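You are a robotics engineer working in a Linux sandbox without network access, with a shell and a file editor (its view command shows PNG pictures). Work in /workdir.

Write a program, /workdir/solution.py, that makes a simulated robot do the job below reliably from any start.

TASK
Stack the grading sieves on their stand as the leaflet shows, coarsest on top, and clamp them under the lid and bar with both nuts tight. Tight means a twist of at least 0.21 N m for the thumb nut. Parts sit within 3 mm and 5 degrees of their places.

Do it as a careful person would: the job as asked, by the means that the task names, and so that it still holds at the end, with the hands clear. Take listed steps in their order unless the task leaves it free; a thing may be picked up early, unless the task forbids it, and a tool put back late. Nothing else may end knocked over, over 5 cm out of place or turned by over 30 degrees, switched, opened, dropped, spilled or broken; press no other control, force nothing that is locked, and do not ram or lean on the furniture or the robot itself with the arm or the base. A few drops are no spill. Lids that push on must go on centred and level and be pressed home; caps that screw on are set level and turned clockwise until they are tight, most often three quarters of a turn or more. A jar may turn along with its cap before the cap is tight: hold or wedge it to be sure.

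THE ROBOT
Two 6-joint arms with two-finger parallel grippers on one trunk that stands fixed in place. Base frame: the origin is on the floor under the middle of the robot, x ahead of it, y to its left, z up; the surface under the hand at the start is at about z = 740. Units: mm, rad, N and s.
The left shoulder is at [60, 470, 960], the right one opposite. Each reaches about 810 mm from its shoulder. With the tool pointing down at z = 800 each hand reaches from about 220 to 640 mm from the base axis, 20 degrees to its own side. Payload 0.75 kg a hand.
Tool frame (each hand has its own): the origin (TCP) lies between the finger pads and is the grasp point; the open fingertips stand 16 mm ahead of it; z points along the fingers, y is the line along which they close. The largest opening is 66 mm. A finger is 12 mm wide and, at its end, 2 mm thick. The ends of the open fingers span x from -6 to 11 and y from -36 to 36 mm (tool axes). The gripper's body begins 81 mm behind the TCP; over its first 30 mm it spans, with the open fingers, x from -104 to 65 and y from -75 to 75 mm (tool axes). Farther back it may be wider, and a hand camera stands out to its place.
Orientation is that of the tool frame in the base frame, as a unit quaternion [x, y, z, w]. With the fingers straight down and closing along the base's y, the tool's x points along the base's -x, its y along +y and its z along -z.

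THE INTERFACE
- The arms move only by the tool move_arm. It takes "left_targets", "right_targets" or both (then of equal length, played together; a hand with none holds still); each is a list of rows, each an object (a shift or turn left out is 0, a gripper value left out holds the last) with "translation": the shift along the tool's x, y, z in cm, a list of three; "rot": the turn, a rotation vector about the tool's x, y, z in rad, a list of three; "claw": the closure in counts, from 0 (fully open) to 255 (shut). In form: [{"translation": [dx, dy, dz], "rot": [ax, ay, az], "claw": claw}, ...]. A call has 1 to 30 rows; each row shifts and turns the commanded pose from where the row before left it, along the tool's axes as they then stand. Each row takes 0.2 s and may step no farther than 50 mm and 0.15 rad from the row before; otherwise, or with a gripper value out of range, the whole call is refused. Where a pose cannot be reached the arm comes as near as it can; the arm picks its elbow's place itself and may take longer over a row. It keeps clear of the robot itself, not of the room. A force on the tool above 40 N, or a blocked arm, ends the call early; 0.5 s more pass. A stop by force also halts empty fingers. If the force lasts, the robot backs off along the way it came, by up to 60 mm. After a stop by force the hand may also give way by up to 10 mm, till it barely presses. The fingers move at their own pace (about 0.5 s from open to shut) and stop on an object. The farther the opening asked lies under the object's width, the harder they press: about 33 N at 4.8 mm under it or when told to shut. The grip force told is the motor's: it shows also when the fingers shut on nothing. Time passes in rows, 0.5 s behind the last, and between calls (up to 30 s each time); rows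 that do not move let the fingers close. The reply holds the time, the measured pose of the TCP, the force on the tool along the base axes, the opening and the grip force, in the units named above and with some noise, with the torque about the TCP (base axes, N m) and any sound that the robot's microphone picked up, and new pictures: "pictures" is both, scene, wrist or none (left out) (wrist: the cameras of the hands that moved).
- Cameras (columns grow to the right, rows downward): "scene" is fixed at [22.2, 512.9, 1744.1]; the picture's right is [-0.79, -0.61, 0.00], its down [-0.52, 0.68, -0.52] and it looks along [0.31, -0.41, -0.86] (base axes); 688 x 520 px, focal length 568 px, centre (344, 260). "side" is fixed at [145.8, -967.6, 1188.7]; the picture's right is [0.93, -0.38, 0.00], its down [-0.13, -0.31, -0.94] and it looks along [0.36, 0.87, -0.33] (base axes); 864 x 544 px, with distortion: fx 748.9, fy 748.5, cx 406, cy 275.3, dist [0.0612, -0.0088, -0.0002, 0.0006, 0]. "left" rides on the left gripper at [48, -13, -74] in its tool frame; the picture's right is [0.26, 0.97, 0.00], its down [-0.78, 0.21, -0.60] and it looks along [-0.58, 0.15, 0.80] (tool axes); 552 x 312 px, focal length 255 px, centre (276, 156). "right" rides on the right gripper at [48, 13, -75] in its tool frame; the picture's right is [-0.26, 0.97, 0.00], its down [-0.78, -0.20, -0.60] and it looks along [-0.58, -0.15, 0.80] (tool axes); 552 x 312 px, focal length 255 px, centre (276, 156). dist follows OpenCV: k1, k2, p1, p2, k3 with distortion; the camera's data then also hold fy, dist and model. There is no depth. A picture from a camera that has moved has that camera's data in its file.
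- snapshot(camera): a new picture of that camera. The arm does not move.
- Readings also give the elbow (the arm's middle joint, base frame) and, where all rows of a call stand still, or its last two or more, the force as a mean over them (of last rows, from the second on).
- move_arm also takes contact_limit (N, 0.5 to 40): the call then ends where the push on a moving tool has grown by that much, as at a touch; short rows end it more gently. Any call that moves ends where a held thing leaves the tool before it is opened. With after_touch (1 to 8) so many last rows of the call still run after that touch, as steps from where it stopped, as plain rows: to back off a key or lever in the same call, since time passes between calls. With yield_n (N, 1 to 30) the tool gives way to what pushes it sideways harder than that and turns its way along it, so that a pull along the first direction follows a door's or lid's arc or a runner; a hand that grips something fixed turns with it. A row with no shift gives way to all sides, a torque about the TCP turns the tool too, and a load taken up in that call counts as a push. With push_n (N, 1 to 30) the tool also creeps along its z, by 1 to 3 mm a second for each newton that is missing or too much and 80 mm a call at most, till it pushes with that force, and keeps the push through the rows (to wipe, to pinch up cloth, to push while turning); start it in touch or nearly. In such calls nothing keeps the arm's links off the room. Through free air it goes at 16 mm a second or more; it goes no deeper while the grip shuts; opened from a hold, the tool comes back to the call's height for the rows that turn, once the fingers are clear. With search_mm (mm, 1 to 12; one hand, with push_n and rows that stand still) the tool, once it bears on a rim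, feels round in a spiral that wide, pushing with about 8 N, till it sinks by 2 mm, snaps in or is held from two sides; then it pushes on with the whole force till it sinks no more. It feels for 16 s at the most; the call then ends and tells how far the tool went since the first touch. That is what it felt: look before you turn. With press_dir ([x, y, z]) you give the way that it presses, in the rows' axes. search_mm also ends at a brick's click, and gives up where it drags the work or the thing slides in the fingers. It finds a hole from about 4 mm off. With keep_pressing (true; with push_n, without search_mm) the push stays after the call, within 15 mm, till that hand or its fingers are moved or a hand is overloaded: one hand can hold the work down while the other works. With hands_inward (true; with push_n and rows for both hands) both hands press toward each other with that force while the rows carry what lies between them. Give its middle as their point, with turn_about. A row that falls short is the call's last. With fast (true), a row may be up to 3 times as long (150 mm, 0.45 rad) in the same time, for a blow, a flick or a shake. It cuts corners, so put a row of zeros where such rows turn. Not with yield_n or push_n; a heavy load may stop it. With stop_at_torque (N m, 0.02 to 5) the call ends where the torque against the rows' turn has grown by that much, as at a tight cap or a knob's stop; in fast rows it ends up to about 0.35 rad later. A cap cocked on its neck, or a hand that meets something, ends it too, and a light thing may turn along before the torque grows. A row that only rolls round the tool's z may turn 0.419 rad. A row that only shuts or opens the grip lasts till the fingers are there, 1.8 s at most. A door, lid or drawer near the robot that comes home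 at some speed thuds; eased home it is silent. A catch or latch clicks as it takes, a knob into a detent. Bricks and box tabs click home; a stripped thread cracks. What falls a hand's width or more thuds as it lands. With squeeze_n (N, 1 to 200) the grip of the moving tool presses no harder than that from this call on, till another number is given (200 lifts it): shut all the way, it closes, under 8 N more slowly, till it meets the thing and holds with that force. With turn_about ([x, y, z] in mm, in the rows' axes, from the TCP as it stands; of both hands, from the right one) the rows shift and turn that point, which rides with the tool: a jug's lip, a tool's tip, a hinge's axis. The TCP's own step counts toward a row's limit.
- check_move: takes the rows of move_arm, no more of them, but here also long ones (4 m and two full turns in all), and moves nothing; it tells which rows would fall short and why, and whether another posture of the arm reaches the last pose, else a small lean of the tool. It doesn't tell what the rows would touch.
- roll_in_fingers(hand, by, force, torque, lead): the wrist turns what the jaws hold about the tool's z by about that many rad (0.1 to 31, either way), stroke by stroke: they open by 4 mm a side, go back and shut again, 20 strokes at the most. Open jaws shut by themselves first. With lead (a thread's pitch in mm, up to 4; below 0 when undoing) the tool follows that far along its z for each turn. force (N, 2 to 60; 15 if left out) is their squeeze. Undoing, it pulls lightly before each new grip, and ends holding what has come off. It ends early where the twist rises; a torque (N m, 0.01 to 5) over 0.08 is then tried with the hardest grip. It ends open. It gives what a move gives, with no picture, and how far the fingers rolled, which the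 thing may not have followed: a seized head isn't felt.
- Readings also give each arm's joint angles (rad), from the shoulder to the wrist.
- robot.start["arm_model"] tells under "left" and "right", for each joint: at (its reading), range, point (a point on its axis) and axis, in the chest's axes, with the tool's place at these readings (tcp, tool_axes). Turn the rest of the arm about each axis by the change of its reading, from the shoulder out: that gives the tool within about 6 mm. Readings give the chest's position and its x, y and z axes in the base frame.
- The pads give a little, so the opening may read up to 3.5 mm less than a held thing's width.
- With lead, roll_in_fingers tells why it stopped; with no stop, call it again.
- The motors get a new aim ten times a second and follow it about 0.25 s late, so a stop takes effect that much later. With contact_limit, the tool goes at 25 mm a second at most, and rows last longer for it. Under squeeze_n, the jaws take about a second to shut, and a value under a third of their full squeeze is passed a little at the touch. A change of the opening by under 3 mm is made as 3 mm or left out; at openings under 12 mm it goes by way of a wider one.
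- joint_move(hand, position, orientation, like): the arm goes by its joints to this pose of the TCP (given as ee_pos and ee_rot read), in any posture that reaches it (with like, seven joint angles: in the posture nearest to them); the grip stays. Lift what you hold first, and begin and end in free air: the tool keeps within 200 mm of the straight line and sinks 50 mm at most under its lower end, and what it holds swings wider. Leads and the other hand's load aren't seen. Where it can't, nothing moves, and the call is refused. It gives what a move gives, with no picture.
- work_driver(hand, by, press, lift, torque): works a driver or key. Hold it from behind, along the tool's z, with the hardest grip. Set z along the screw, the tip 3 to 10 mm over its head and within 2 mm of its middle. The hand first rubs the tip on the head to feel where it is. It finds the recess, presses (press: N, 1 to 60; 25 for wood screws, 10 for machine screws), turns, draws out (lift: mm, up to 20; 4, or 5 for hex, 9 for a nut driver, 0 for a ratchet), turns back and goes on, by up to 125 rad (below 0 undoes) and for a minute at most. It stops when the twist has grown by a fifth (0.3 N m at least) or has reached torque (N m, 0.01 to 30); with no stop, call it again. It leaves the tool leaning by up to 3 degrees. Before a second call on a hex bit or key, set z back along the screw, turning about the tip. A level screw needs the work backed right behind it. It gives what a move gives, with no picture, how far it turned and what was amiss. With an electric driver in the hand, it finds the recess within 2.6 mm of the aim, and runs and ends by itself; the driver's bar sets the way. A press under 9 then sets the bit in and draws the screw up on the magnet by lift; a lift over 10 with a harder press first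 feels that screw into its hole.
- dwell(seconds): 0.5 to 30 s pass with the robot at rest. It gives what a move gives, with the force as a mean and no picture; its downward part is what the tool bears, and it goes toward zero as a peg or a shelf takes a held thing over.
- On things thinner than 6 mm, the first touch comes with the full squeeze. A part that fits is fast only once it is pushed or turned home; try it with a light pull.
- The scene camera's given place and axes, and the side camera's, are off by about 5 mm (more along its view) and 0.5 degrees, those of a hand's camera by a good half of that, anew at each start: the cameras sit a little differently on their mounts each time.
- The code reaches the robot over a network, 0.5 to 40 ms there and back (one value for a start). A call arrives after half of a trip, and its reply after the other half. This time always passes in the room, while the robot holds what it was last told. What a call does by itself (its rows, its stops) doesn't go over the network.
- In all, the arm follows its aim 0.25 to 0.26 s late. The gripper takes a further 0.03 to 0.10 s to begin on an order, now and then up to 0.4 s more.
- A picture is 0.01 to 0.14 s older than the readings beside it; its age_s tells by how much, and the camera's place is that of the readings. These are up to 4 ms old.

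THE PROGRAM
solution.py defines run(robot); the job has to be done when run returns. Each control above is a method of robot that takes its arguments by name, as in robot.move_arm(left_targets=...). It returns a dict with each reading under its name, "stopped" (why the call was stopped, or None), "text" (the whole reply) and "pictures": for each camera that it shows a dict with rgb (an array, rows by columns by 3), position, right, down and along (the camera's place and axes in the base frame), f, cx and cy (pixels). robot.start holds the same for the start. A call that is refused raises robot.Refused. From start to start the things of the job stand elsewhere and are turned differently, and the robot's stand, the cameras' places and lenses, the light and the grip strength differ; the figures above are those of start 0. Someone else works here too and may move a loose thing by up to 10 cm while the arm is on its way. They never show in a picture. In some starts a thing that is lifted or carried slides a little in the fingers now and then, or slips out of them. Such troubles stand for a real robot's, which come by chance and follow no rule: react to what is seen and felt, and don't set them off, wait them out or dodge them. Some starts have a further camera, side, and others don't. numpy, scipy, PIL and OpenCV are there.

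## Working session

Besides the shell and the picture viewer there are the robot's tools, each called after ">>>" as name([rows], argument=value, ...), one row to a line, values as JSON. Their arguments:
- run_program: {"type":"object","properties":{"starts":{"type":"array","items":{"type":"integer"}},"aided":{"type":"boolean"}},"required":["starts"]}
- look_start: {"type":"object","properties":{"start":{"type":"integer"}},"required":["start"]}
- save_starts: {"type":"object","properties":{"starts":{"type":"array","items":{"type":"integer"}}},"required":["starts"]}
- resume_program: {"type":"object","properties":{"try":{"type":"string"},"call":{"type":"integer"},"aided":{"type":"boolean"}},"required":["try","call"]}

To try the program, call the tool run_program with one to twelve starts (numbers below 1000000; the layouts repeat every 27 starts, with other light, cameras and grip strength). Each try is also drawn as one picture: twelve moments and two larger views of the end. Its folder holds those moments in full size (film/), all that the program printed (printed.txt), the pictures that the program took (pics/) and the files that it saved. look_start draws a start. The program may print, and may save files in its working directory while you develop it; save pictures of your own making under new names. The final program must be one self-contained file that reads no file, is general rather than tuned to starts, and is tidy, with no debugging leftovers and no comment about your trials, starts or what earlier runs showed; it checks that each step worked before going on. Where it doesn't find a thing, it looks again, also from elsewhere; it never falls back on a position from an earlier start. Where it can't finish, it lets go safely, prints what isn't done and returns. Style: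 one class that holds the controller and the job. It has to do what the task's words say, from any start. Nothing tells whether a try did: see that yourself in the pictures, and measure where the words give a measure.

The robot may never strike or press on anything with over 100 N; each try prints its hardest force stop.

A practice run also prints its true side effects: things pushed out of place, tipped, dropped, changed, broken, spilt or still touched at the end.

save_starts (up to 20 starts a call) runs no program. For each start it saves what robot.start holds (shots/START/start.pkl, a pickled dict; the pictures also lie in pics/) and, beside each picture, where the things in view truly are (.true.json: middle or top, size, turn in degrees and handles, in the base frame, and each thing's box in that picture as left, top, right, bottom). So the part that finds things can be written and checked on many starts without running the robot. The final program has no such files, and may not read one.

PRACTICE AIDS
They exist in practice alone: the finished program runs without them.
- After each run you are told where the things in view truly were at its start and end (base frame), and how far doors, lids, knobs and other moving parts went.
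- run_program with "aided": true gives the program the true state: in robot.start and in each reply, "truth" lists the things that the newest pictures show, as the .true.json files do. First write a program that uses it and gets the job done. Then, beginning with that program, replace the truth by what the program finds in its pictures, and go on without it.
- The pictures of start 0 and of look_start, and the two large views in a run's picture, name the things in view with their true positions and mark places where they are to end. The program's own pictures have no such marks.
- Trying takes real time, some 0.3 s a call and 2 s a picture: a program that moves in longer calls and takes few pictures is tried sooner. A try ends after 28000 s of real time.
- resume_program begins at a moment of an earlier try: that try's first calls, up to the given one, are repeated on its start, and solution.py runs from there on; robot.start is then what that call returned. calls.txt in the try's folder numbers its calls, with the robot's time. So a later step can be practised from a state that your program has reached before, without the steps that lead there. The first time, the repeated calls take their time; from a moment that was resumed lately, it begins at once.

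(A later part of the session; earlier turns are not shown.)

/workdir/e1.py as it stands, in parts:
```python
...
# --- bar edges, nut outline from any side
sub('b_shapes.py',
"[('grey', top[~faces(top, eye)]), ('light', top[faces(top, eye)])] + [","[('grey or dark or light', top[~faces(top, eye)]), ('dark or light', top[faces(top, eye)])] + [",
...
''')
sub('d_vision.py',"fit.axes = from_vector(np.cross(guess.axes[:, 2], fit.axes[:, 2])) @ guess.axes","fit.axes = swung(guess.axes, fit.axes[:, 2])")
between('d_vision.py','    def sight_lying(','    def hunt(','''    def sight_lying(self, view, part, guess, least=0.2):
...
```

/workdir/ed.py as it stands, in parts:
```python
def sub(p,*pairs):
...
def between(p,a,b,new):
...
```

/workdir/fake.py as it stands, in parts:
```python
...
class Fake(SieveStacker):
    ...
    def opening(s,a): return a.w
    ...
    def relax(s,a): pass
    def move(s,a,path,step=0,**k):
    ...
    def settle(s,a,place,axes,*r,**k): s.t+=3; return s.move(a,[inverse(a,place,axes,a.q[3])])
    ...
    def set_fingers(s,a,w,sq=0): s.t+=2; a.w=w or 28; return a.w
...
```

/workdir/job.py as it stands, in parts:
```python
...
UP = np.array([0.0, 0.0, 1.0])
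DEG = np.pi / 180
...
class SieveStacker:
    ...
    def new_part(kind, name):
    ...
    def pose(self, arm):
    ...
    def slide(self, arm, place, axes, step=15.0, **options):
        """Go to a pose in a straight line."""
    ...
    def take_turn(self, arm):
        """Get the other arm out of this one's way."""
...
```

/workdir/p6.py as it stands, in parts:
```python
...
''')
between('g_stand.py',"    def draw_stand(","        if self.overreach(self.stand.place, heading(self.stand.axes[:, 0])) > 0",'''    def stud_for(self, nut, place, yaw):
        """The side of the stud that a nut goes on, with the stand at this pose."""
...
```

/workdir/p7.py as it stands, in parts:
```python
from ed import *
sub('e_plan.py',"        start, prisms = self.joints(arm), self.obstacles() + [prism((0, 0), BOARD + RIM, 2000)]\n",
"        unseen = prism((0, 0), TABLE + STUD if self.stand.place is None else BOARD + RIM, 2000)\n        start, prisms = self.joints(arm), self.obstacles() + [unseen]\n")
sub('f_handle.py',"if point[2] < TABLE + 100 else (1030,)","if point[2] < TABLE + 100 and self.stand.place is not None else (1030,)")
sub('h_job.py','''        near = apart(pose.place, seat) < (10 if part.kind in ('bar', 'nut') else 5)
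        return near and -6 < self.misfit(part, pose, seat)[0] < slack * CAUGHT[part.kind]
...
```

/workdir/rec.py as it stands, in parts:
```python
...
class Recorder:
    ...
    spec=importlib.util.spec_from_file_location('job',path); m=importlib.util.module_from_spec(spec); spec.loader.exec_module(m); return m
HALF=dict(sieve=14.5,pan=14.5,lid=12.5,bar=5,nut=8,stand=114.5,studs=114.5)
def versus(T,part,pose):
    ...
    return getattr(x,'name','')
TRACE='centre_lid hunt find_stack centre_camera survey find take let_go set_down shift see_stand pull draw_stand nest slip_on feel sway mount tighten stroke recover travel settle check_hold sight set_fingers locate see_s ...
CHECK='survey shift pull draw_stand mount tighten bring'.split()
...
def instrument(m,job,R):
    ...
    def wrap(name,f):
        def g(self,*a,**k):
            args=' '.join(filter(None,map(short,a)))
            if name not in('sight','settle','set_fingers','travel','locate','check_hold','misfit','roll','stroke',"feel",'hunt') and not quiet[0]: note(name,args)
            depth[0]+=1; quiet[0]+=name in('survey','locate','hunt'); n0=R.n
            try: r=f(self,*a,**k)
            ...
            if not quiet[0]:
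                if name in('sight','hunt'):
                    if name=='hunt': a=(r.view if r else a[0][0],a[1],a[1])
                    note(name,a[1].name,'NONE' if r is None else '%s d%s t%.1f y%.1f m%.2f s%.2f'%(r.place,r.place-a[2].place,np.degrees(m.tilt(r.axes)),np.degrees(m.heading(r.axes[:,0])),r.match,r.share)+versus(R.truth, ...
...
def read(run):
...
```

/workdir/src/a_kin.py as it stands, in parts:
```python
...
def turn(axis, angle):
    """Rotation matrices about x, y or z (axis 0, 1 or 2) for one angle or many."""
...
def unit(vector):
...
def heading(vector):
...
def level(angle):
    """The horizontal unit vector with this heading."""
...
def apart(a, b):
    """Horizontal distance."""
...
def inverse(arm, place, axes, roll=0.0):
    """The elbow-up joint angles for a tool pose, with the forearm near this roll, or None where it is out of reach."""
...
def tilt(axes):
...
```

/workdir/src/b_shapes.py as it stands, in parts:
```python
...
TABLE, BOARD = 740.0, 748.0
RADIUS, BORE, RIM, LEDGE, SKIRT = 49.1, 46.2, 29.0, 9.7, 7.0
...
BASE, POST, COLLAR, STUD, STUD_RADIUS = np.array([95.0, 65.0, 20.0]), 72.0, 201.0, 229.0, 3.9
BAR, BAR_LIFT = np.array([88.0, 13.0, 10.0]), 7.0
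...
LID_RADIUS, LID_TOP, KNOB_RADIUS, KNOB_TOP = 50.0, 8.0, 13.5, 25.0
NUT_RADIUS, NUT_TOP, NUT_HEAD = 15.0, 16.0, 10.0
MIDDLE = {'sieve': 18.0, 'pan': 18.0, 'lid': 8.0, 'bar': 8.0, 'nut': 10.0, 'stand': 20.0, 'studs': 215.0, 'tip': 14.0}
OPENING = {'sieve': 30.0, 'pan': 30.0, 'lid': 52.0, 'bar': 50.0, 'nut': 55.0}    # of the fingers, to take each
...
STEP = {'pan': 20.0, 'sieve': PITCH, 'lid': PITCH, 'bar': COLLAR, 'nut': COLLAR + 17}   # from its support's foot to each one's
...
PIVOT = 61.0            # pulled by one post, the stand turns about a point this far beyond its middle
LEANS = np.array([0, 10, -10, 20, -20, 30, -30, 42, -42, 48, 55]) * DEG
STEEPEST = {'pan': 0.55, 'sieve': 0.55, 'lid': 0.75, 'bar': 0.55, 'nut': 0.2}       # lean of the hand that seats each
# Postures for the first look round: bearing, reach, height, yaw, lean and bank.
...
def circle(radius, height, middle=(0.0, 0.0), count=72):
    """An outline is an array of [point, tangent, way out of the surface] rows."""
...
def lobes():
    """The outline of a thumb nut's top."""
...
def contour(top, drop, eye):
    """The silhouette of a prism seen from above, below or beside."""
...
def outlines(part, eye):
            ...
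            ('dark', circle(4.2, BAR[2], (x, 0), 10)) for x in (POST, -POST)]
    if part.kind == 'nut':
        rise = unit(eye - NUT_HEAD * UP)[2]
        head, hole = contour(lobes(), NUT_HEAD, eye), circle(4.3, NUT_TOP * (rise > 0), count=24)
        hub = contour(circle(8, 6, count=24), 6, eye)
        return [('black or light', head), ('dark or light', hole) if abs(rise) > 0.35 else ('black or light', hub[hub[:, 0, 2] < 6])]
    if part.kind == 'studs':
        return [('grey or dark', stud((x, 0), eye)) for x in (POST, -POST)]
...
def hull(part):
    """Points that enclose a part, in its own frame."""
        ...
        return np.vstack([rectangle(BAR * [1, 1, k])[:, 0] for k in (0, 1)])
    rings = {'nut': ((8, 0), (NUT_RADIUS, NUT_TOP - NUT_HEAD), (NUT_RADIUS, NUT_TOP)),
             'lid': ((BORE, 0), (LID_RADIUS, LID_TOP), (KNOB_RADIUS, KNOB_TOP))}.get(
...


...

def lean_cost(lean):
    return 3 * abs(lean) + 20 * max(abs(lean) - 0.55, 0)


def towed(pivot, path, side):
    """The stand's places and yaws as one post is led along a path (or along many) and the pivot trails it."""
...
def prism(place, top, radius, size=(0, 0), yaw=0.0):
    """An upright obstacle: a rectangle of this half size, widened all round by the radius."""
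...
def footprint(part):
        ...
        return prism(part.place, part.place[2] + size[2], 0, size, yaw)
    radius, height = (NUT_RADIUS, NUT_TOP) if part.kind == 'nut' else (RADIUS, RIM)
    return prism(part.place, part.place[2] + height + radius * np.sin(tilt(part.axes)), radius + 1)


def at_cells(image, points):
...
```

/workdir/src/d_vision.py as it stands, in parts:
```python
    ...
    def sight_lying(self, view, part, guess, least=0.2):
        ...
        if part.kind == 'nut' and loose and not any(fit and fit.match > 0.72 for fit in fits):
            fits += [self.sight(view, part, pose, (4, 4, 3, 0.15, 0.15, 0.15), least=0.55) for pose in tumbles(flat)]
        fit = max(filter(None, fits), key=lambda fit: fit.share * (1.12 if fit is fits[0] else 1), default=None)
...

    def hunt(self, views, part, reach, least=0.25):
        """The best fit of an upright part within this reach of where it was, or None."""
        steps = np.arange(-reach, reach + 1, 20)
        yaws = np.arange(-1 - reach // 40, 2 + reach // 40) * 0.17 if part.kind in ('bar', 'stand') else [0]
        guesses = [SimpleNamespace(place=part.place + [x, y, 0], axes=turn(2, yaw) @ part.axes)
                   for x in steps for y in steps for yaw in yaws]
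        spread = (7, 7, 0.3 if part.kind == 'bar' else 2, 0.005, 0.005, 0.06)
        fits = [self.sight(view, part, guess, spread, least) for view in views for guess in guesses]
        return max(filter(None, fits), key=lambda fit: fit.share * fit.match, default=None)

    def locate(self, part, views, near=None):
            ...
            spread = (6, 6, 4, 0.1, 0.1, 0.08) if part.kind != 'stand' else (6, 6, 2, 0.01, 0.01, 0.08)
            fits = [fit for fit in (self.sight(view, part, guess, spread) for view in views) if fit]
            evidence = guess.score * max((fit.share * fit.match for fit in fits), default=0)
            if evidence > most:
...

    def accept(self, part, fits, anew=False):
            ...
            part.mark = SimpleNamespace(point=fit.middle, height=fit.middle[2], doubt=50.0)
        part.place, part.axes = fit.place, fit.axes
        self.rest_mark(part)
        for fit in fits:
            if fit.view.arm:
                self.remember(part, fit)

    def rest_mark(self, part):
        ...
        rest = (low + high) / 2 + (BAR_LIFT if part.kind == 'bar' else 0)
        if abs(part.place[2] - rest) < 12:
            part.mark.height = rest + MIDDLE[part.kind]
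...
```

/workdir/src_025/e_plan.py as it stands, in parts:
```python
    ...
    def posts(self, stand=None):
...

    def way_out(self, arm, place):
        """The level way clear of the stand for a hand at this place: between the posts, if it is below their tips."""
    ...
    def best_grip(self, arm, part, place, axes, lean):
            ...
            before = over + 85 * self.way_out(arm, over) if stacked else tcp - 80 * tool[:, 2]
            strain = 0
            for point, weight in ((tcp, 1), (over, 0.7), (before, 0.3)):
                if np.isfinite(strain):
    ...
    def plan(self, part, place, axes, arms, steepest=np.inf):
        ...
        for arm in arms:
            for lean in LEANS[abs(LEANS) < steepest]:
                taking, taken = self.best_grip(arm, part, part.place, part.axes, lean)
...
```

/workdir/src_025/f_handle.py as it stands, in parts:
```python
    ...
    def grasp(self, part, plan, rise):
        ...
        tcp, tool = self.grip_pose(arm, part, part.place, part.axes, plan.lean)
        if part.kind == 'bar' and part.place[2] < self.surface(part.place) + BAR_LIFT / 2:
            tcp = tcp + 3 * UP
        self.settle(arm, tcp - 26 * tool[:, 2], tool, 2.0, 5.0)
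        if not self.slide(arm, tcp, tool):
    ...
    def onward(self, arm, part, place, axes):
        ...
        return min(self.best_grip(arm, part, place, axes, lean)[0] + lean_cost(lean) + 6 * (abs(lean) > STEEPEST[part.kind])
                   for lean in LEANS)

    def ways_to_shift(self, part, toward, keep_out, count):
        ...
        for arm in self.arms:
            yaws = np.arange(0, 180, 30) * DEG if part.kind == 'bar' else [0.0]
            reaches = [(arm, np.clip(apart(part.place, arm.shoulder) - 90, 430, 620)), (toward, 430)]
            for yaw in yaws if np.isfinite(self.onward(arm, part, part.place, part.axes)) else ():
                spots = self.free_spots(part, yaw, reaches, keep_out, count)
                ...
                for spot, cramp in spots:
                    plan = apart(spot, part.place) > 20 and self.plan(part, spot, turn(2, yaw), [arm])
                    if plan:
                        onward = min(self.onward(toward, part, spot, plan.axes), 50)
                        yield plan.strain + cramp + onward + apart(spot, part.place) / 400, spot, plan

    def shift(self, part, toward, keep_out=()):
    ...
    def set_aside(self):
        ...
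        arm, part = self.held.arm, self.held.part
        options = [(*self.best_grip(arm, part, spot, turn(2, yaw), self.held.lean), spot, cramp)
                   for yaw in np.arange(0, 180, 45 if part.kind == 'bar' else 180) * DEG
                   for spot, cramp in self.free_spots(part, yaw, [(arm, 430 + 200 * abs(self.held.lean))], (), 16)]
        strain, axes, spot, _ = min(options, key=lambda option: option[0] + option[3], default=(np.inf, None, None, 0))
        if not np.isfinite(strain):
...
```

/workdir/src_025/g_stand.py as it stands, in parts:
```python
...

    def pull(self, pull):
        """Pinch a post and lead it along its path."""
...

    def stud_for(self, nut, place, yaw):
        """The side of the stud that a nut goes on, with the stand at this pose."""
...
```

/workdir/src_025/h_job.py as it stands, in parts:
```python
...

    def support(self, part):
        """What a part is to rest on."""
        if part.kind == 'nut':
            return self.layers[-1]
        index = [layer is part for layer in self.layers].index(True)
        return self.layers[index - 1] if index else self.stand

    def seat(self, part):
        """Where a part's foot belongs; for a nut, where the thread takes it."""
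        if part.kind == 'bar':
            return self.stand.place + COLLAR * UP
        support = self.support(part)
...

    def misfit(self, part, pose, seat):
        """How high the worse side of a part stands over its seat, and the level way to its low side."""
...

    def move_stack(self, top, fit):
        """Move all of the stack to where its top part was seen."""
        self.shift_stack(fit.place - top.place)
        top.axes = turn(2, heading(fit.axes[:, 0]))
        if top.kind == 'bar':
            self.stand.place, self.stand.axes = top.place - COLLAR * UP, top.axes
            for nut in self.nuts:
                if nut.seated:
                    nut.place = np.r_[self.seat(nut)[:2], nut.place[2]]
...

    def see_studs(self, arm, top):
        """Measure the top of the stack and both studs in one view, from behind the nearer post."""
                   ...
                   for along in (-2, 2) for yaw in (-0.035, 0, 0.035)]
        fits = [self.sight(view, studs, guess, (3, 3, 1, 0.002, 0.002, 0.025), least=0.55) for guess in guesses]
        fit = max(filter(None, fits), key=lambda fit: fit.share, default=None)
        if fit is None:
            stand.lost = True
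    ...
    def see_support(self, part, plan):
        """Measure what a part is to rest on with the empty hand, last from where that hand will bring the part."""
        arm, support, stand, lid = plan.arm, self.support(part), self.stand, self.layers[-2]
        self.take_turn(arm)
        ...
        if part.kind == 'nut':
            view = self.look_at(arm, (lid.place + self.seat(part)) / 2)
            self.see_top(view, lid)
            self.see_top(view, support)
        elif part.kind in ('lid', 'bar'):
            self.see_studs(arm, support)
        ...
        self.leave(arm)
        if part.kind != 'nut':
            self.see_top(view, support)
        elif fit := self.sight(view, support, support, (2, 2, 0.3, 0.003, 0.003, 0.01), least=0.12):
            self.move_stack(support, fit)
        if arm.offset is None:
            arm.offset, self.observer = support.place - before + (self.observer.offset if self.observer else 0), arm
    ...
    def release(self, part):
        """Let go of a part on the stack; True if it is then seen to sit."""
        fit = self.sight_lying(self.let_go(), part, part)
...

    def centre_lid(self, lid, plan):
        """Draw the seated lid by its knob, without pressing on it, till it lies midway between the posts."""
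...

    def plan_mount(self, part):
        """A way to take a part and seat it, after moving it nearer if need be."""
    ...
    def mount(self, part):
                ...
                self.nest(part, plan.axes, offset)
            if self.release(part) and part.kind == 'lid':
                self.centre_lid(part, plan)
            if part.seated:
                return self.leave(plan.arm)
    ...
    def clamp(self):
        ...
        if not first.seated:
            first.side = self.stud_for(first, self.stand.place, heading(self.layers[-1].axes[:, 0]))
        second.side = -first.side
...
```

View /workdir/v/a.png

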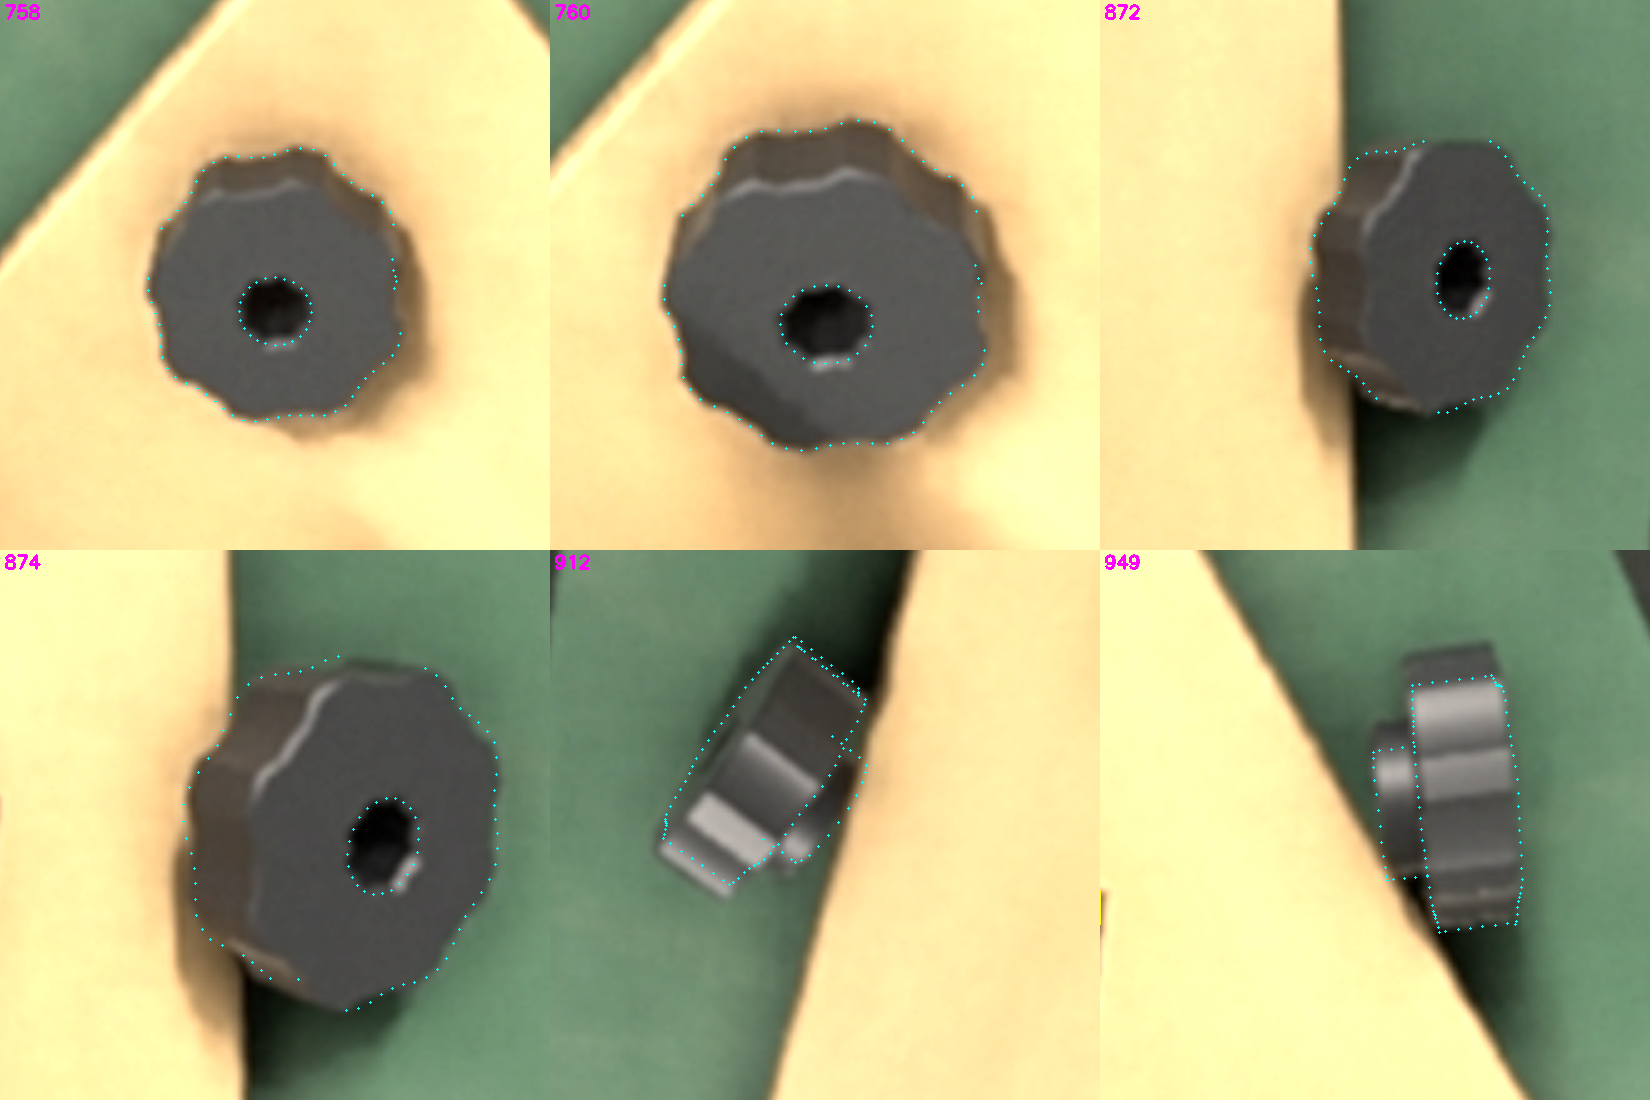

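```bash
cd /workdir; export OMP_NUM_THREADS=1; cat > e2.py <<'E'
from ed import *
between('b_shapes.py',"        rise = unit(eye - NUT_HEAD * UP)[2]","    if part.kind == 'studs':","""        rise, head = unit(eye - NUT_HEAD * UP)[2], contour(lobes(), NUT_HEAD, eye)
        if abs(rise) > 0.35:
            return [('black or light', head), ('dark or light', circle(4.3, NUT_TOP * (rise > 0), count=24))]
        hub = contour(circle(HUB_RADIUS, HUB, count=24), HUB, eye)
        return [('grey', np.vstack([head, hub[hub[:, 0, 2] < HUB]]))]
""")
sub('b_shapes.py',"NUT_RADIUS, NUT_TOP, NUT_HEAD = 15.0, 16.0, 10.0","NUT_RADIUS, NUT_TOP, NUT_HEAD, HUB_RADIUS, HUB = 15.0, 16.0, 10.0, 8.0, 6.0",
"((8, 0), (NUT_RADIUS, NUT_TOP - NUT_HEAD), (NUT_RADIUS, NUT_TOP))","((HUB_RADIUS, 0), (NUT_RADIUS, HUB), (NUT_RADIUS, NUT_TOP))")
sub('d_vision.py',"(4, 4, 3, 0.15, 0.15, 0.15), least=0.55)","(4, 4, 2, 0.15, 0.15, 0.15), least=0.55)")
E
python e2.py; python t53.py | cut -c1-250
```

```text
758 0.2 s (array([336.2, 243.5, 749.6]), array([ 0.,  0., 10.]), np.float64(0.025003105253704545), np.float64(0.9431818181818182), np.float64(0.9431818181818182), ' err[-3.8  0.5  1.6] T0/53.0')
760 0.3 s (array([336.8, 243.3, 749. ]), array([ 0.,  0., 10.]), np.float64(0.07421147910975363), np.float64(0.875), np.float64(0.875), ' err[-3.2  0.3  1. ] T0/53.0')
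872 2.0 s (array([293.1, 434.6, 747. ]), array([-5.9,  0.1,  8.1]), np.float64(36.14391298190805), np.float64(0.75), np.float64(0.75), ' err[-2.6  2.6  2.5] T35/180.0')
874 2.6 s (array([293.3, 433.2, 745.9]), array([-5.7,  0.4,  8.2]), np.float64(34.964268493481185), np.float64(0.7954545454545454), np.float64(0.7954545454545454), ' err[-2.3  1.5  1.5] T35/180.0')
912 2.2 s (array([293.5, 411.3, 759.2]), array([-9.2,  3.9,  0.1]), np.float64(89.35806230896026), np.float64(0.7289719626168224), np.float64(0.7289719626168224), ' err[-1.8  0.4  3.3] T90/67.0')
949 2.0 s (array([293.5, 411.1, 755.2]), array([-9.1,  4.2,  0. ]), np.float64(89.99481602917812), np.float64(0.6261682242990654), np.float64(0.6261682242990654), ' err[-1.8  0.4 -0.8] T90/67.0')
```

View /workdir/v/a.png

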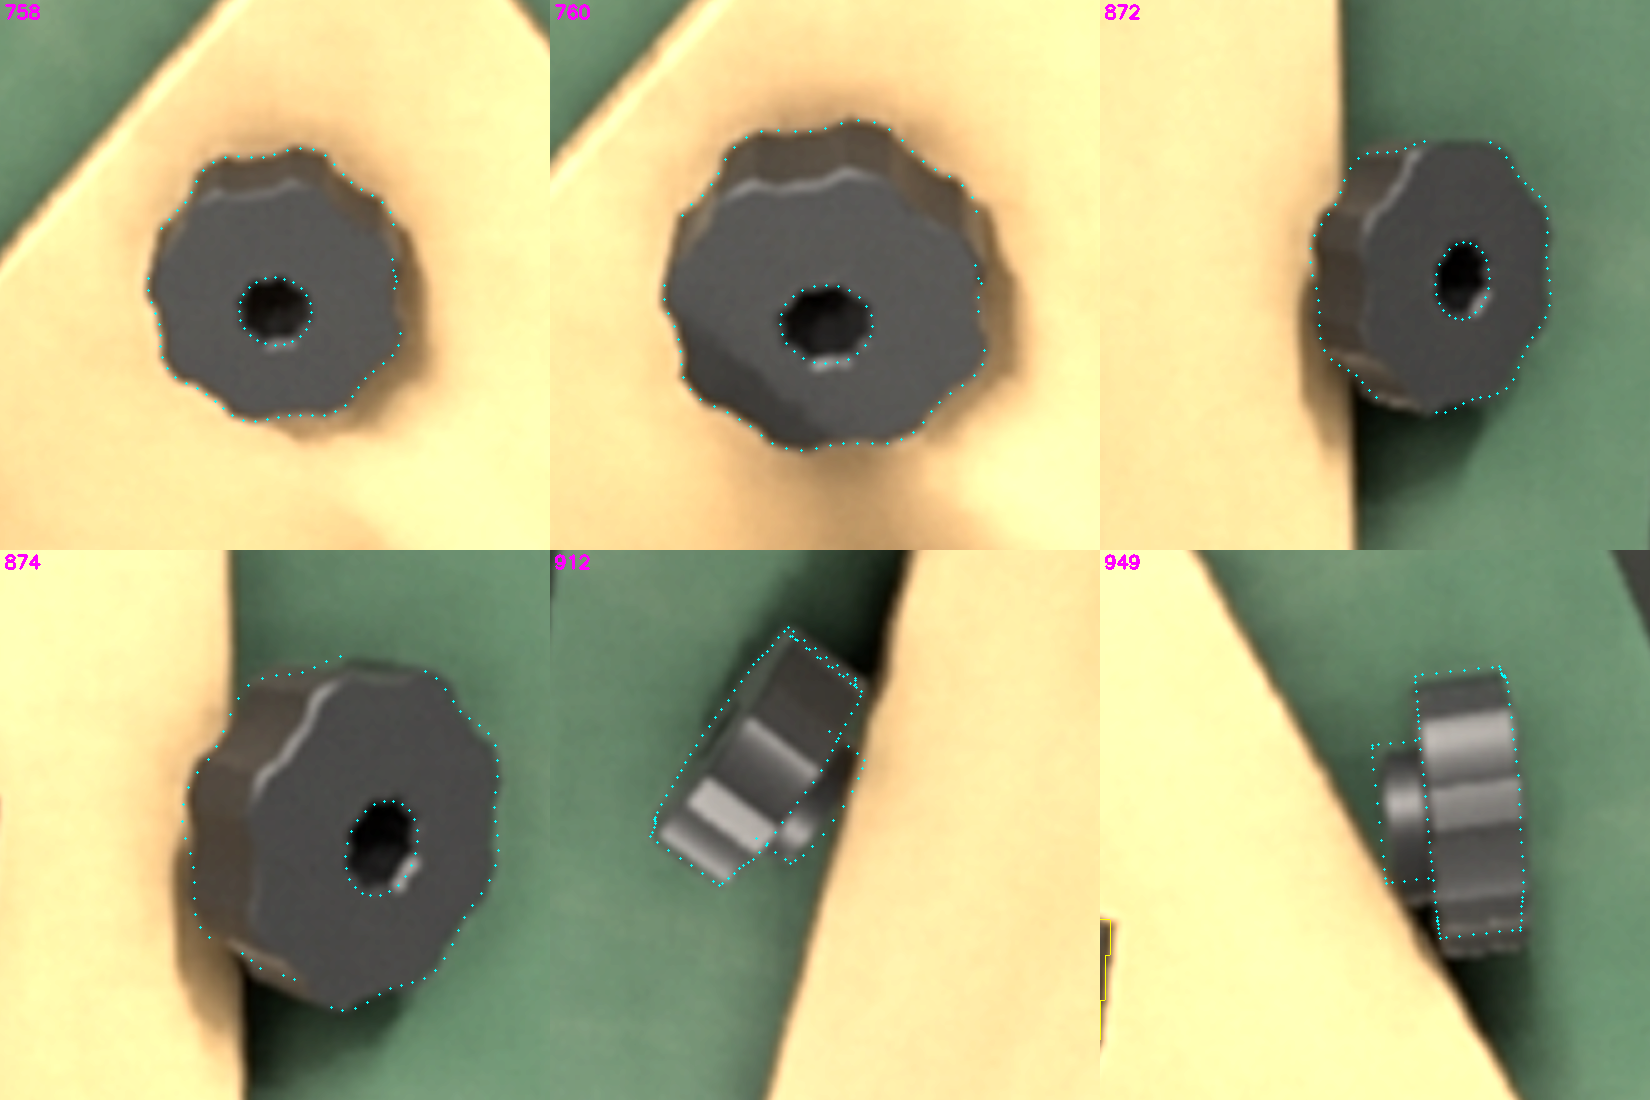

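```bash
cd /workdir; export OMP_NUM_THREADS=1; cat > e3.py <<'E'
from ed import *
sub('d_vision.py',"(4, 4, 2, 0.15, 0.15, 0.15), least=0.55)","(4, 4, 2, 0.15, 0.15, 0.15), least=0.5)",
"""            fits = [fit for fit in (self.sight(view, part, guess, spread) for view in views) if fit]
""","""            if part.kind == 'nut' and near is not None:
                fits = [fit for fit in (self.sight_lying(view, part, guess, 0.3) for view in views) if fit]
            else:
                fits = [fit for fit in (self.sight(view, part, guess, spread) for view in views) if fit]
""",
"""        if abs(part.place[2] - rest) < 12:""","""        if abs(part.place[2] - rest) < 12 and tilt(part.axes) < 0.3:""")
sub('b_shapes.py','''def lean_cost(lean):
    return 3 * abs(lean) + 20 * max(abs(lean) - 0.55, 0)
''','''def leans_for(axes):
    """The leans of the hand, in a part's own frame, for gripping it at this pose."""
    return wrap(LEANS + np.pi * (tilt(axes) > OVERTURNED))


def lean_cost(lean):
    lean = abs(wrap(lean, np.pi))
    return 3 * lean + 20 * max(lean - 0.55, 0)


def rests(part):
    """The ways to lay a part down, as yaw, rise and axes: flat, but an overturned nut first on its rim."""
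    if part.kind == 'nut' and tilt(part.axes) > OVERTURNED:
        return [(0.0, NUT_RADIUS * UP, turn(2, yaw) @ turn(1, np.pi / 2)) for yaw in np.arange(0, 360, 45) * DEG]
    return [(yaw, 0 * UP, turn(2, yaw)) for yaw in np.arange(0, 180, 30 if part.kind == 'bar' else 180) * DEG]
''',
"STEEPEST = {","OVERTURNED = 2.2        # the tilt from which a part counts as lying upside down\nSTEEPEST = {",
"""    radius, height = (NUT_RADIUS, NUT_TOP) if part.kind == 'nut' else (RADIUS, RIM)
    return prism(part.place, part.place[2] + height + radius * np.sin(tilt(part.axes)), radius + 1)
""","""    radius, height = (NUT_RADIUS, NUT_TOP) if part.kind == 'nut' else (RADIUS, RIM)
    top = part.place[2] + max(height * part.axes[2, 2], 0) + radius * np.sin(tilt(part.axes))
    return prism(part.place + height / 2 * part.axes[:, 2], top, radius + 1)
""")
sub('e_plan.py','''    def way_out(self, arm, place):''','''    def scrape(self, part, place, axes, tcp, tool):
        """By how much the fingertips come too near the table or a board in gripping a part at this pose."""
        half, lowest = OPENING[part.kind] / 2 + 2, (place + hull(part) @ axes.T)[:, 2].min()
        tips = tcp + np.array([(x, y, 16) for x in (-6, 6) for y in (-half, -half / 2, half / 2, half)]) @ tool.T
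        floor = min((self.surface(place, margin) for margin in (-12, 12)), key=lambda height: abs(height - lowest))
        ground = np.where(at_cells(self.room.on_board, tips) > -5, BOARD, TABLE) + min(lowest - floor, 4)
        return max((ground + 3.5 - tips[:, 2]).max(), 0)

    def way_out(self, arm, place):''',
"""            strain = 0
            for point, weight""","""            scrape = self.scrape(part, place, spun, tcp, tool)
            strain, tcp = 1.5 * max(scrape - 3, 0) if scrape < 9 else np.inf, tcp + scrape * UP
            for point, weight""",
"for lean in LEANS[abs(LEANS) < steepest]:","for lean in leans_for(part.axes)[abs(LEANS) < steepest]:")
sub('f_handle.py',"""            part.place, part.axes = fit.place, fit.axes
        self.grasp(part, plan, 45)
""","""            part.place, part.axes = fit.place, fit.axes
            if fit.axes[:, 2] @ plan.taken[:, 2] < np.cos(0.3):
                raise RuntimeError(f'the {part.name} lies otherwise than it seemed')
        self.grasp(part, plan, 45)
""",
"""        if part.kind == 'bar' and part.place[2] < self.surface(part.place) + BAR_LIFT / 2:
            tcp = tcp + 3 * UP
""","""        tcp = tcp + self.scrape(part, part.place, part.axes, tcp, tool) * UP
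""",
"""                   for lean in LEANS)
""","""                   for lean in leans_for(axes))
""",
"""            yaws = np.arange(0, 180, 30) * DEG if part.kind == 'bar' else [0.0]
""","",
"for yaw in yaws if np.isfinite","for yaw, rise, axes in rests(part) if np.isfinite",
"""                    plan = apart(spot, part.place) > 20 and self.plan(part, spot, turn(2, yaw), [arm])
                    if plan:
                        onward = min(self.onward(toward, part, spot, plan.axes), 50)
                        yield plan.strain + cramp + onward + apart(spot, part.place) / 400, spot, plan
""","""                    plan = apart(spot, part.place) > 20 and self.plan(part, spot + rise, axes, [arm])
                    if plan:
                        onward = min(self.onward(toward, part, spot + rise, plan.axes), 50)
                        yield plan.strain + cramp + onward + apart(spot, part.place) / 400, spot + rise, plan
""",
"""        options = [(*self.best_grip(arm, part, spot, turn(2, yaw), self.held.lean), spot, cramp)
                   for yaw in np.arange(0, 180, 45 if part.kind == 'bar' else 180) * DEG
                   for spot, cramp in self.free_spots(part, yaw, [(arm, 430 + 200 * abs(self.held.lean))], (), 16)]
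""","""        reach = 430 + 200 * abs(wrap(self.held.lean, np.pi))
        options = [(*self.best_grip(arm, part, spot + rise, axes, self.held.lean), spot + rise, cramp)
                   for yaw, rise, axes in rests(part) for spot, cramp in self.free_spots(part, yaw, [(arm, reach)], (), 16)]
""")
between('g_stand.py','    def pull(self, pull):','    def stud_for(','''    def pinched(self, arm):
        """Where the post stands that this hand pinches."""
        tcp, tool = self.pose(arm)
        return (tcp - 4 * level(heading(tool[:, 2]))) * [1, 1, 0]

    def pull(self, pull):
        """Pinch a post and lead it along its path, aiming ahead by as much as the soft arm trails."""
        arm, post = pull.arm, self.posts()[pull.side < 0]
        self.set_fingers(arm, 52)
        self.go(arm, *self.pinch_pose(arm, post, pull.skew, 55))
        self.settle(arm, *self.pinch_pose(arm, post, pull.skew, 45), 4.0, 4.0)
        self.slide(arm, *self.pinch_pose(arm, post, pull.skew))
        self.settle(arm, *self.pinch_pose(arm, post, pull.skew), 3.0, 3.0)
        if self.set_fingers(arm, 0) > 3:
            lead, trail = np.zeros(3), [pull.path[0]]
            for post in [*pull.path[3:-1:3]] + [pull.path[-1]] * 4:
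                moved = self.move(arm, [inverse(arm, *self.pinch_pose(arm, post + lead, pull.skew))], 10.0)
                trail += list(np.linspace(trail[-1], self.pinched(arm), 4)[1:])
                lead = lead + 0.8 * (post - trail[-1])
                lead = unit(lead) * min(np.linalg.norm(lead), 55)
                strained = np.linalg.norm(self.now[arm.name + '_ft_force']) > 30
                if not moved or strained or self.opening(arm) < 3 or apart(trail[-1], pull.path[-1]) < 5:
                    break
            self.relax(arm)
            places, yaws = towed(pull.places[0] - pull.side * PIVOT * level(pull.yaws[0]), trail, pull.side)
            self.stand.place, self.stand.axes = places[-1] + TABLE * UP, turn(2, yaws[-1])
        self.set_fingers(arm, 52)
        self.slide(arm, *self.pinch_pose(arm, self.pose(arm)[0], pull.skew, 55))

''')
between('h_job.py','    def support(self, part):','    def misfit(','''    def support(self, part):
        """The top of the pile that a part is to go on; the bar and the nuts are carried by the stand's posts."""
        index = min([other is part for other in self.parts].index(True), len(self.layers) - 1)
        return self.layers[index - 1] if index else self.stand

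    def seat(self, part):
        """Where a part's foot belongs; for a nut, where the thread takes it."""
        under = self.stand if part.kind in ('bar', 'nut') else self.support(part)
        return under.place + STEP[part.kind] * UP + part.side * POST * under.axes[:, 0]

''')
between('h_job.py','    def move_stack(','    def see_studs(','''    def turn_stand(self, axes):
        """Give the stand this heading, and with it the bar and the nuts on its studs."""
        before = heading(self.stand.axes[:, 0])
        self.stand.axes = turn(2, before + wrap(heading(axes[:, 0]) - before, np.pi))
        for part in self.parts[-3:]:
            if part.seated:
                part.place, part.axes = np.r_[self.seat(part)[:2], part.place[2]], self.stand.axes

    def see_top(self, view, top):
        """Measure the top of the pile, and move all of the stack to there."""
        fit = self.sight(view, top, top, (5, 5, 3, 0.005, 0.005, 0.02), least=0.15) or self.hunt([view], top, 20, 0.2)
        if fit is None:
            self.stand.lost = True
            raise RuntimeError(f'the {top.name} is not at its place')
        self.shift_stack(fit.place - top.place)
        if top is self.stand:
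            self.turn_stand(fit.axes)

    def see_bar(self, views, yaws):
        """Take the stand's heading from the bar on it, which may have turned by one of these angles."""
        bar = self.layers[-1]
        guesses = [SimpleNamespace(place=bar.place, axes=turn(2, yaw) @ bar.axes) for yaw in yaws]
        fit = self.best_sight(views, bar, guesses, (1.5, 1.5, 0.3, 0.003, 0.003, 0.04), 0.25)
        if fit:
            self.turn_stand(fit.axes)

    def see_tip(self, view, nut):
        """Measure the tip of a nut's stud, if it stands out well enough from the bar."""
        foot = self.seat(nut) + (COLLAR + BAR[2] - STEP['nut']) * UP
        guesses = [SimpleNamespace(place=foot + [x, y, 0], axes=np.eye(3)) for x in (-3, 0, 3) for y in (-3, 0, 3)]
        fit = self.best_sight([view], self.new_part('tip', 'stud'), guesses, (2, 2, 0.3, 0.003, 0.003, 0.003), 0.5)
        if fit and apart(fit.place, foot) < 6:
            self.shift_stack((fit.place - foot + 0.7 * view.tool[:, 0]) * [1, 1, 0])

    def find_stack(self):
        """Search for the stack from above; a top part or a loose nut that is not on it counts as lost."""
        seated = [part for part in self.layers[:-1] if part.seated]
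        if not seated:
            return self.find(self.stand)
        top, arm = seated[-1], self.nearest_arm(self.stand.place)
        self.take_turn(arm)
        self.set_fingers(arm, 66)
        self.hand_over(arm)
        views = [self.look_at(arm, top.place, yaw) for yaw in (0.5, -0.5)]
        fit = self.hunt(views, top, 20) or self.hunt(views, top, 100)
        if fit is None:
            top.seated = self.layers[-1].seated
            top.lost = not top.seated
            raise RuntimeError(f'the {top.name} is no longer to be seen on the stack')
        self.shift_stack(fit.place - top.place)
        self.stand.lost = False
        if self.layers[-1].seated:
            self.see_bar(views, np.arange(-4, 5) * 0.1)
        elif base := self.hunt(views, self.stand, 0):
            self.turn_stand(base.axes)
        for nut in self.nuts:
            if nut.seated and not nut.tight and not self.hunt(views + [self.look_at(arm, nut.place)], nut, 0, 0.2):
                nut.seated, nut.lost = False, True

''')
sub('h_job.py',"""        fits = [self.sight(view, studs, guess, (3, 3, 1, 0.002, 0.002, 0.025), least=0.55) for guess in guesses]
        fit = max(filter(None, fits), key=lambda fit: fit.share, default=None)
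""","""        fit = self.best_sight([view], studs, guesses, (3, 3, 1, 0.002, 0.002, 0.025), 0.55)
""",
"arm, support, stand, lid = plan.arm, self.support(part), self.stand, self.layers[-2]","arm, support, stand = plan.arm, self.support(part), self.stand",
"""            view = self.look_at(arm, (lid.place + self.seat(part)) / 2)
            self.see_top(view, lid)
            self.see_top(view, support)
""","""            view = self.look_at(arm, support.place)
            self.see_top(view, support)
            self.see_bar([view], [0])
""",
"""        if part.kind != 'nut':
            self.see_top(view, support)
        elif fit := self.sight(view, support, support, (2, 2, 0.3, 0.003, 0.003, 0.01), least=0.12):
            self.move_stack(support, fit)
""","""        if part.kind == 'nut':
            self.see_tip(view, part)
        else:
            self.see_top(view, support)
""",
"""turn(2, heading(fit.axes[:, 0]))
        return part.seated
""","""turn(2, heading(fit.axes[:, 0]))
            if part.kind == 'bar':
                self.turn_stand(fit.axes)
        return part.seated
""",
"self.stud_for(first, self.stand.place, heading(self.layers[-1].axes[:, 0]))","self.stud_for(first, self.stand.place, heading(self.stand.axes[:, 0]))")
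between('h_job.py','    def centre_lid(','    def plan_mount(','''    def centre(self, part, plan):
        """Draw a seated sieve or lid, without pressing on it, till it lies midway between the posts."""
        for limit in {'sieve': [2.2], 'lid': [1.0, 1.4, 2.0]}.get(part.kind, ()):
            if part.seated and apart(part.place, self.stand.place) > limit:
                self.grasp(part, plan, 0)
                self.true_up(4)
                self.release(part)

''')
sub('h_job.py',"""            if self.release(part) and part.kind == 'lid':
                self.centre_lid(part, plan)
""","""            self.release(part)
            self.centre(part, plan)
""",'''"""Let go of a part on the stack; True if it is then seen to sit."""''','''"""Let go of a part on the stack, and see whether it sits."""''',"""                self.turn_stand(fit.axes)
        return part.seated
""","""                self.turn_stand(fit.axes)
""")
sub('d_vision.py','''    def hunt(self, views, part, reach, least=0.25):''','''    def best_sight(self, views, part, guesses, spread, least):
        fits = [self.sight(view, part, guess, spread, least) for view in views for guess in guesses]
        return max(filter(None, fits), key=lambda fit: fit.share * fit.match, default=None)

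    def hunt(self, views, part, reach, least=0.25):''',
"""        yaws = np.arange(-1 - reach // 40, 2 + reach // 40) * 0.17 if part.kind in ('bar', 'stand') else [0]
""","""        yaws = np.arange(-1 - reach // 40, 2 + reach // 40) * 0.17 if part.kind == 'stand' else [0]
""",
"""        spread = (7, 7, 0.3 if part.kind == 'bar' else 2, 0.005, 0.005, 0.06)
        fits = [self.sight(view, part, guess, spread, least) for view in views for guess in guesses]
        return max(filter(None, fits), key=lambda fit: fit.share * fit.match, default=None)
""","""        return self.best_sight(views, part, guesses, (7, 7, 2, 0.005, 0.005, 0.06), least)
""")
s=open('rec.py').read()
s=s.replace("studs=114.5)","studs=114.5,tip=0)").replace("'centre_lid hunt","'centre best_sight see_tip hunt").replace(""""feel",'hunt') and""",""""feel",'hunt','best_sight') and""").replace("('survey','locate','hunt')","('survey','locate','best_sight')").replace("if name in('sight','hunt'):","if name in('sight','best_sight'):").replace("if name=='hunt': a=(r.view if r else a[0][0],a[1],a[1])","if name=='best_sight': a=(r.view if r else a[0][0],a[1],a[2][len(a[2])//2])")
open('rec.py','w').write(s)
E
python e3.py; python build.py; python -c "import job"; cat fake.py
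```

```text
"kinematic dry run of the planner on saved rooms: python fake.py [-v] layout[:seed] ...  (seed>0 shifts the room and shuffles the parts)"
from vt import *
import pickle,sys
VERB='-v' in sys.argv
class Fake(SieveStacker):
    def __init__(s,lay,seed=0):
        s.__dict__.update(pickle.load(open('/workdir/v/room_%d.pkl'%lay,'rb'))); s.log=[]; s.rng=np.random.default_rng([lay,seed]); s.worst=99; s.t=0; s.sightings=[]; s.seed=seed
        for p in s.parts+[s.stand]: p.relays=0; p.lost=False
        for a in s.arms: a.q=s.posture(a,15,250,1040); a.w=66; a.parked=True; a.unsure=False
        if seed: s.perturb()
    def perturb(s):
        r=s.rng; yaw=r.uniform(-4,4)*DEG; R=turn(2,yaw); c=s.stand.place*[1,1,0]
        d=np.array([np.clip(c[0]+r.uniform(-30,30),440,650)-c[0],r.uniform(-40,40),0])
        if s.seed>=200: d,R=0*d,np.eye(3)
        P=np.dstack([GRID_X,GRID_Y,0*GRID_X]); Q=(P-c-d)@R+c
        for k,v in vars(s.room).items(): setattr(s.room,k,at_cells(v,Q))
        for p in s.things(): p.place=R@(p.place-c)+c+d; p.axes=R@p.axes
        rounds=s.layers[:8]; pl=[p.place for p in rounds]
        if 200>s.seed>=100:
            for p,k in zip(rounds,r.permutation(8)): p.place=pl[k]
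        for n in range(230):
            p=s.parts[r.integers(11)]; q=p.place+(r.uniform(30,100) if n>=30 else r.uniform(0,25))*level(r.uniform(0,7)); pts=q+hull(p)@p.axes.T
            if p.kind!='bar' and prism_gap(pts,s.obstacles(but=[p])).min()>8 and at_cells(s.room.inside,pts).min()>5 and not at_cells(s.room.taken,pts).any():
                p.place=np.r_[q[:2],s.surface(q)]
                if n>=30: break
    def reading(s,a): return a.q-a.error[:6]
    def opening(s,a): return a.w
    def resume(s,a): pass
    def relax(s,a): pass
    def move(s,a,path,step=0,**k):
        for q in path:
            if q is None: raise RuntimeError('cannot reach '+' '.join(f.name for f in __import__('traceback').extract_stack()[-5:-1]))
            if step<=20 and abs(q-a.q).max()>.5: s.log.append('JUMP%.1f:%s'%(abs(q-a.q).max(),'/'.join(f.name for f in __import__('traceback').extract_stack()[-4:-1])))
            s.t+=np.linalg.norm(forward(a,q)[0]-forward(a,a.q)[0])/(5*step or 200); a.q=q
        s.t+=1.5; a.parked=False; return True
    def drive(s,*a,**k): return True
    def settle(s,a,place,axes,*r,**k): s.t+=3; return s.move(a,[inverse(a,place,axes,a.q[3])])
    def sway(s,*a): pass
    def feel(s,a,w): s.move(a,[inverse(a,*s.tool_for(s.seat(s.held.part),s.held_pose().axes))])
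    def roll(s,a,angle,pace,**k): s.t+=4; return not (k and pace<0.25)
    def set_fingers(s,a,w,sq=0): s.t+=2; a.w=w or 28; return a.w
    def look(s,a): tcp,tool=s.pose(a); s.t+=1; return SimpleNamespace(tcp=tcp,tool=tool,arm=a)
    def sight(s,view,part,guess,*a,**k): return SimpleNamespace(place=guess.place+s.rng.normal(size=3)*[.4,.4,0],axes=guess.axes,share=.8,match=.8)
    def hunt(s,views,part,*a): return s.sight(None,part,part)
    def centre_camera(s,a,nut): nut.place=nut.place-6*UP
    def pull(s,p):
        SieveStacker.pull(s,p); s.stand.place=s.stand.place+s.rng.normal(size=3)*[5,5,0]; s.stand.axes=s.stand.axes@turn(2,s.rng.normal()*.07); s.log.append('pull'+p.arm.name[0])
    def draw_stand(s):
        SieveStacker.draw_stand(s); s.log.append('STAND%s/%d(%d)'%(np.int32(s.stand.place[:2]),heading(s.stand.axes[:,0])/DEG,s.overreach(s.stand.place,heading(s.stand.axes[:,0]))+NUT_REACH))
    def take(s,part,plan):
        s.log.append('%s:%s%d/%.0f'%(part.name[:3],plan.arm.name[0],round(plan.lean/DEG),plan.strain)); SieveStacker.take(s,part,plan)
    def set_down(s,place,axes): s.log[-1]+='>%d,%d'%tuple(place[:2]); SieveStacker.set_down(s,place,axes)
    def attempt(s,step):
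        if getattr(s,'n',0)>1: raise SystemError
        r=SieveStacker.attempt(step); s.n=getattr(s,'n',0)+bool(r)
        if r and not hasattr(s,'pic'): s.pic=roomimage(s)
        return r
if __name__=='__main__':
  for arg in [a for a in sys.argv[1:] if a!='-v']:
    lay,seed=(list(map(int,arg.split(':')))+[0])[:2]
    t=time.process_time(); f=Fake(lay,seed); msg=[]; first=roomimage(f)
    if VERB:
        try: f.carry_on()
        finally: save('a',grid([first,roomimage(f)],2)); print(*f.log)
    else:
        import io,contextlib; o=io.StringIO()
        with contextlib.redirect_stdout(o):
            try: f.work()
            except SystemError: print('Not done')
        msg=[l for l in o.getvalue().split('\n') if l and 'stacked' not in l]
        if msg: save('f_%d_%d'%(lay,seed),label(grid([first,f.pic],2),arg))
    print(arg,'FAIL' if any('Not done' in m for m in msg) else 'hiccup' if msg else 'ok',*[l for l in dict.fromkeys(f.log) if not __import__('re').match(r'...:.[012]*/[012]$',l)],'| %ds cpu%d'%(f.t,time.process_time()-t),*dict.fromkeys(m[:90] for m in msg),flush=True)
```

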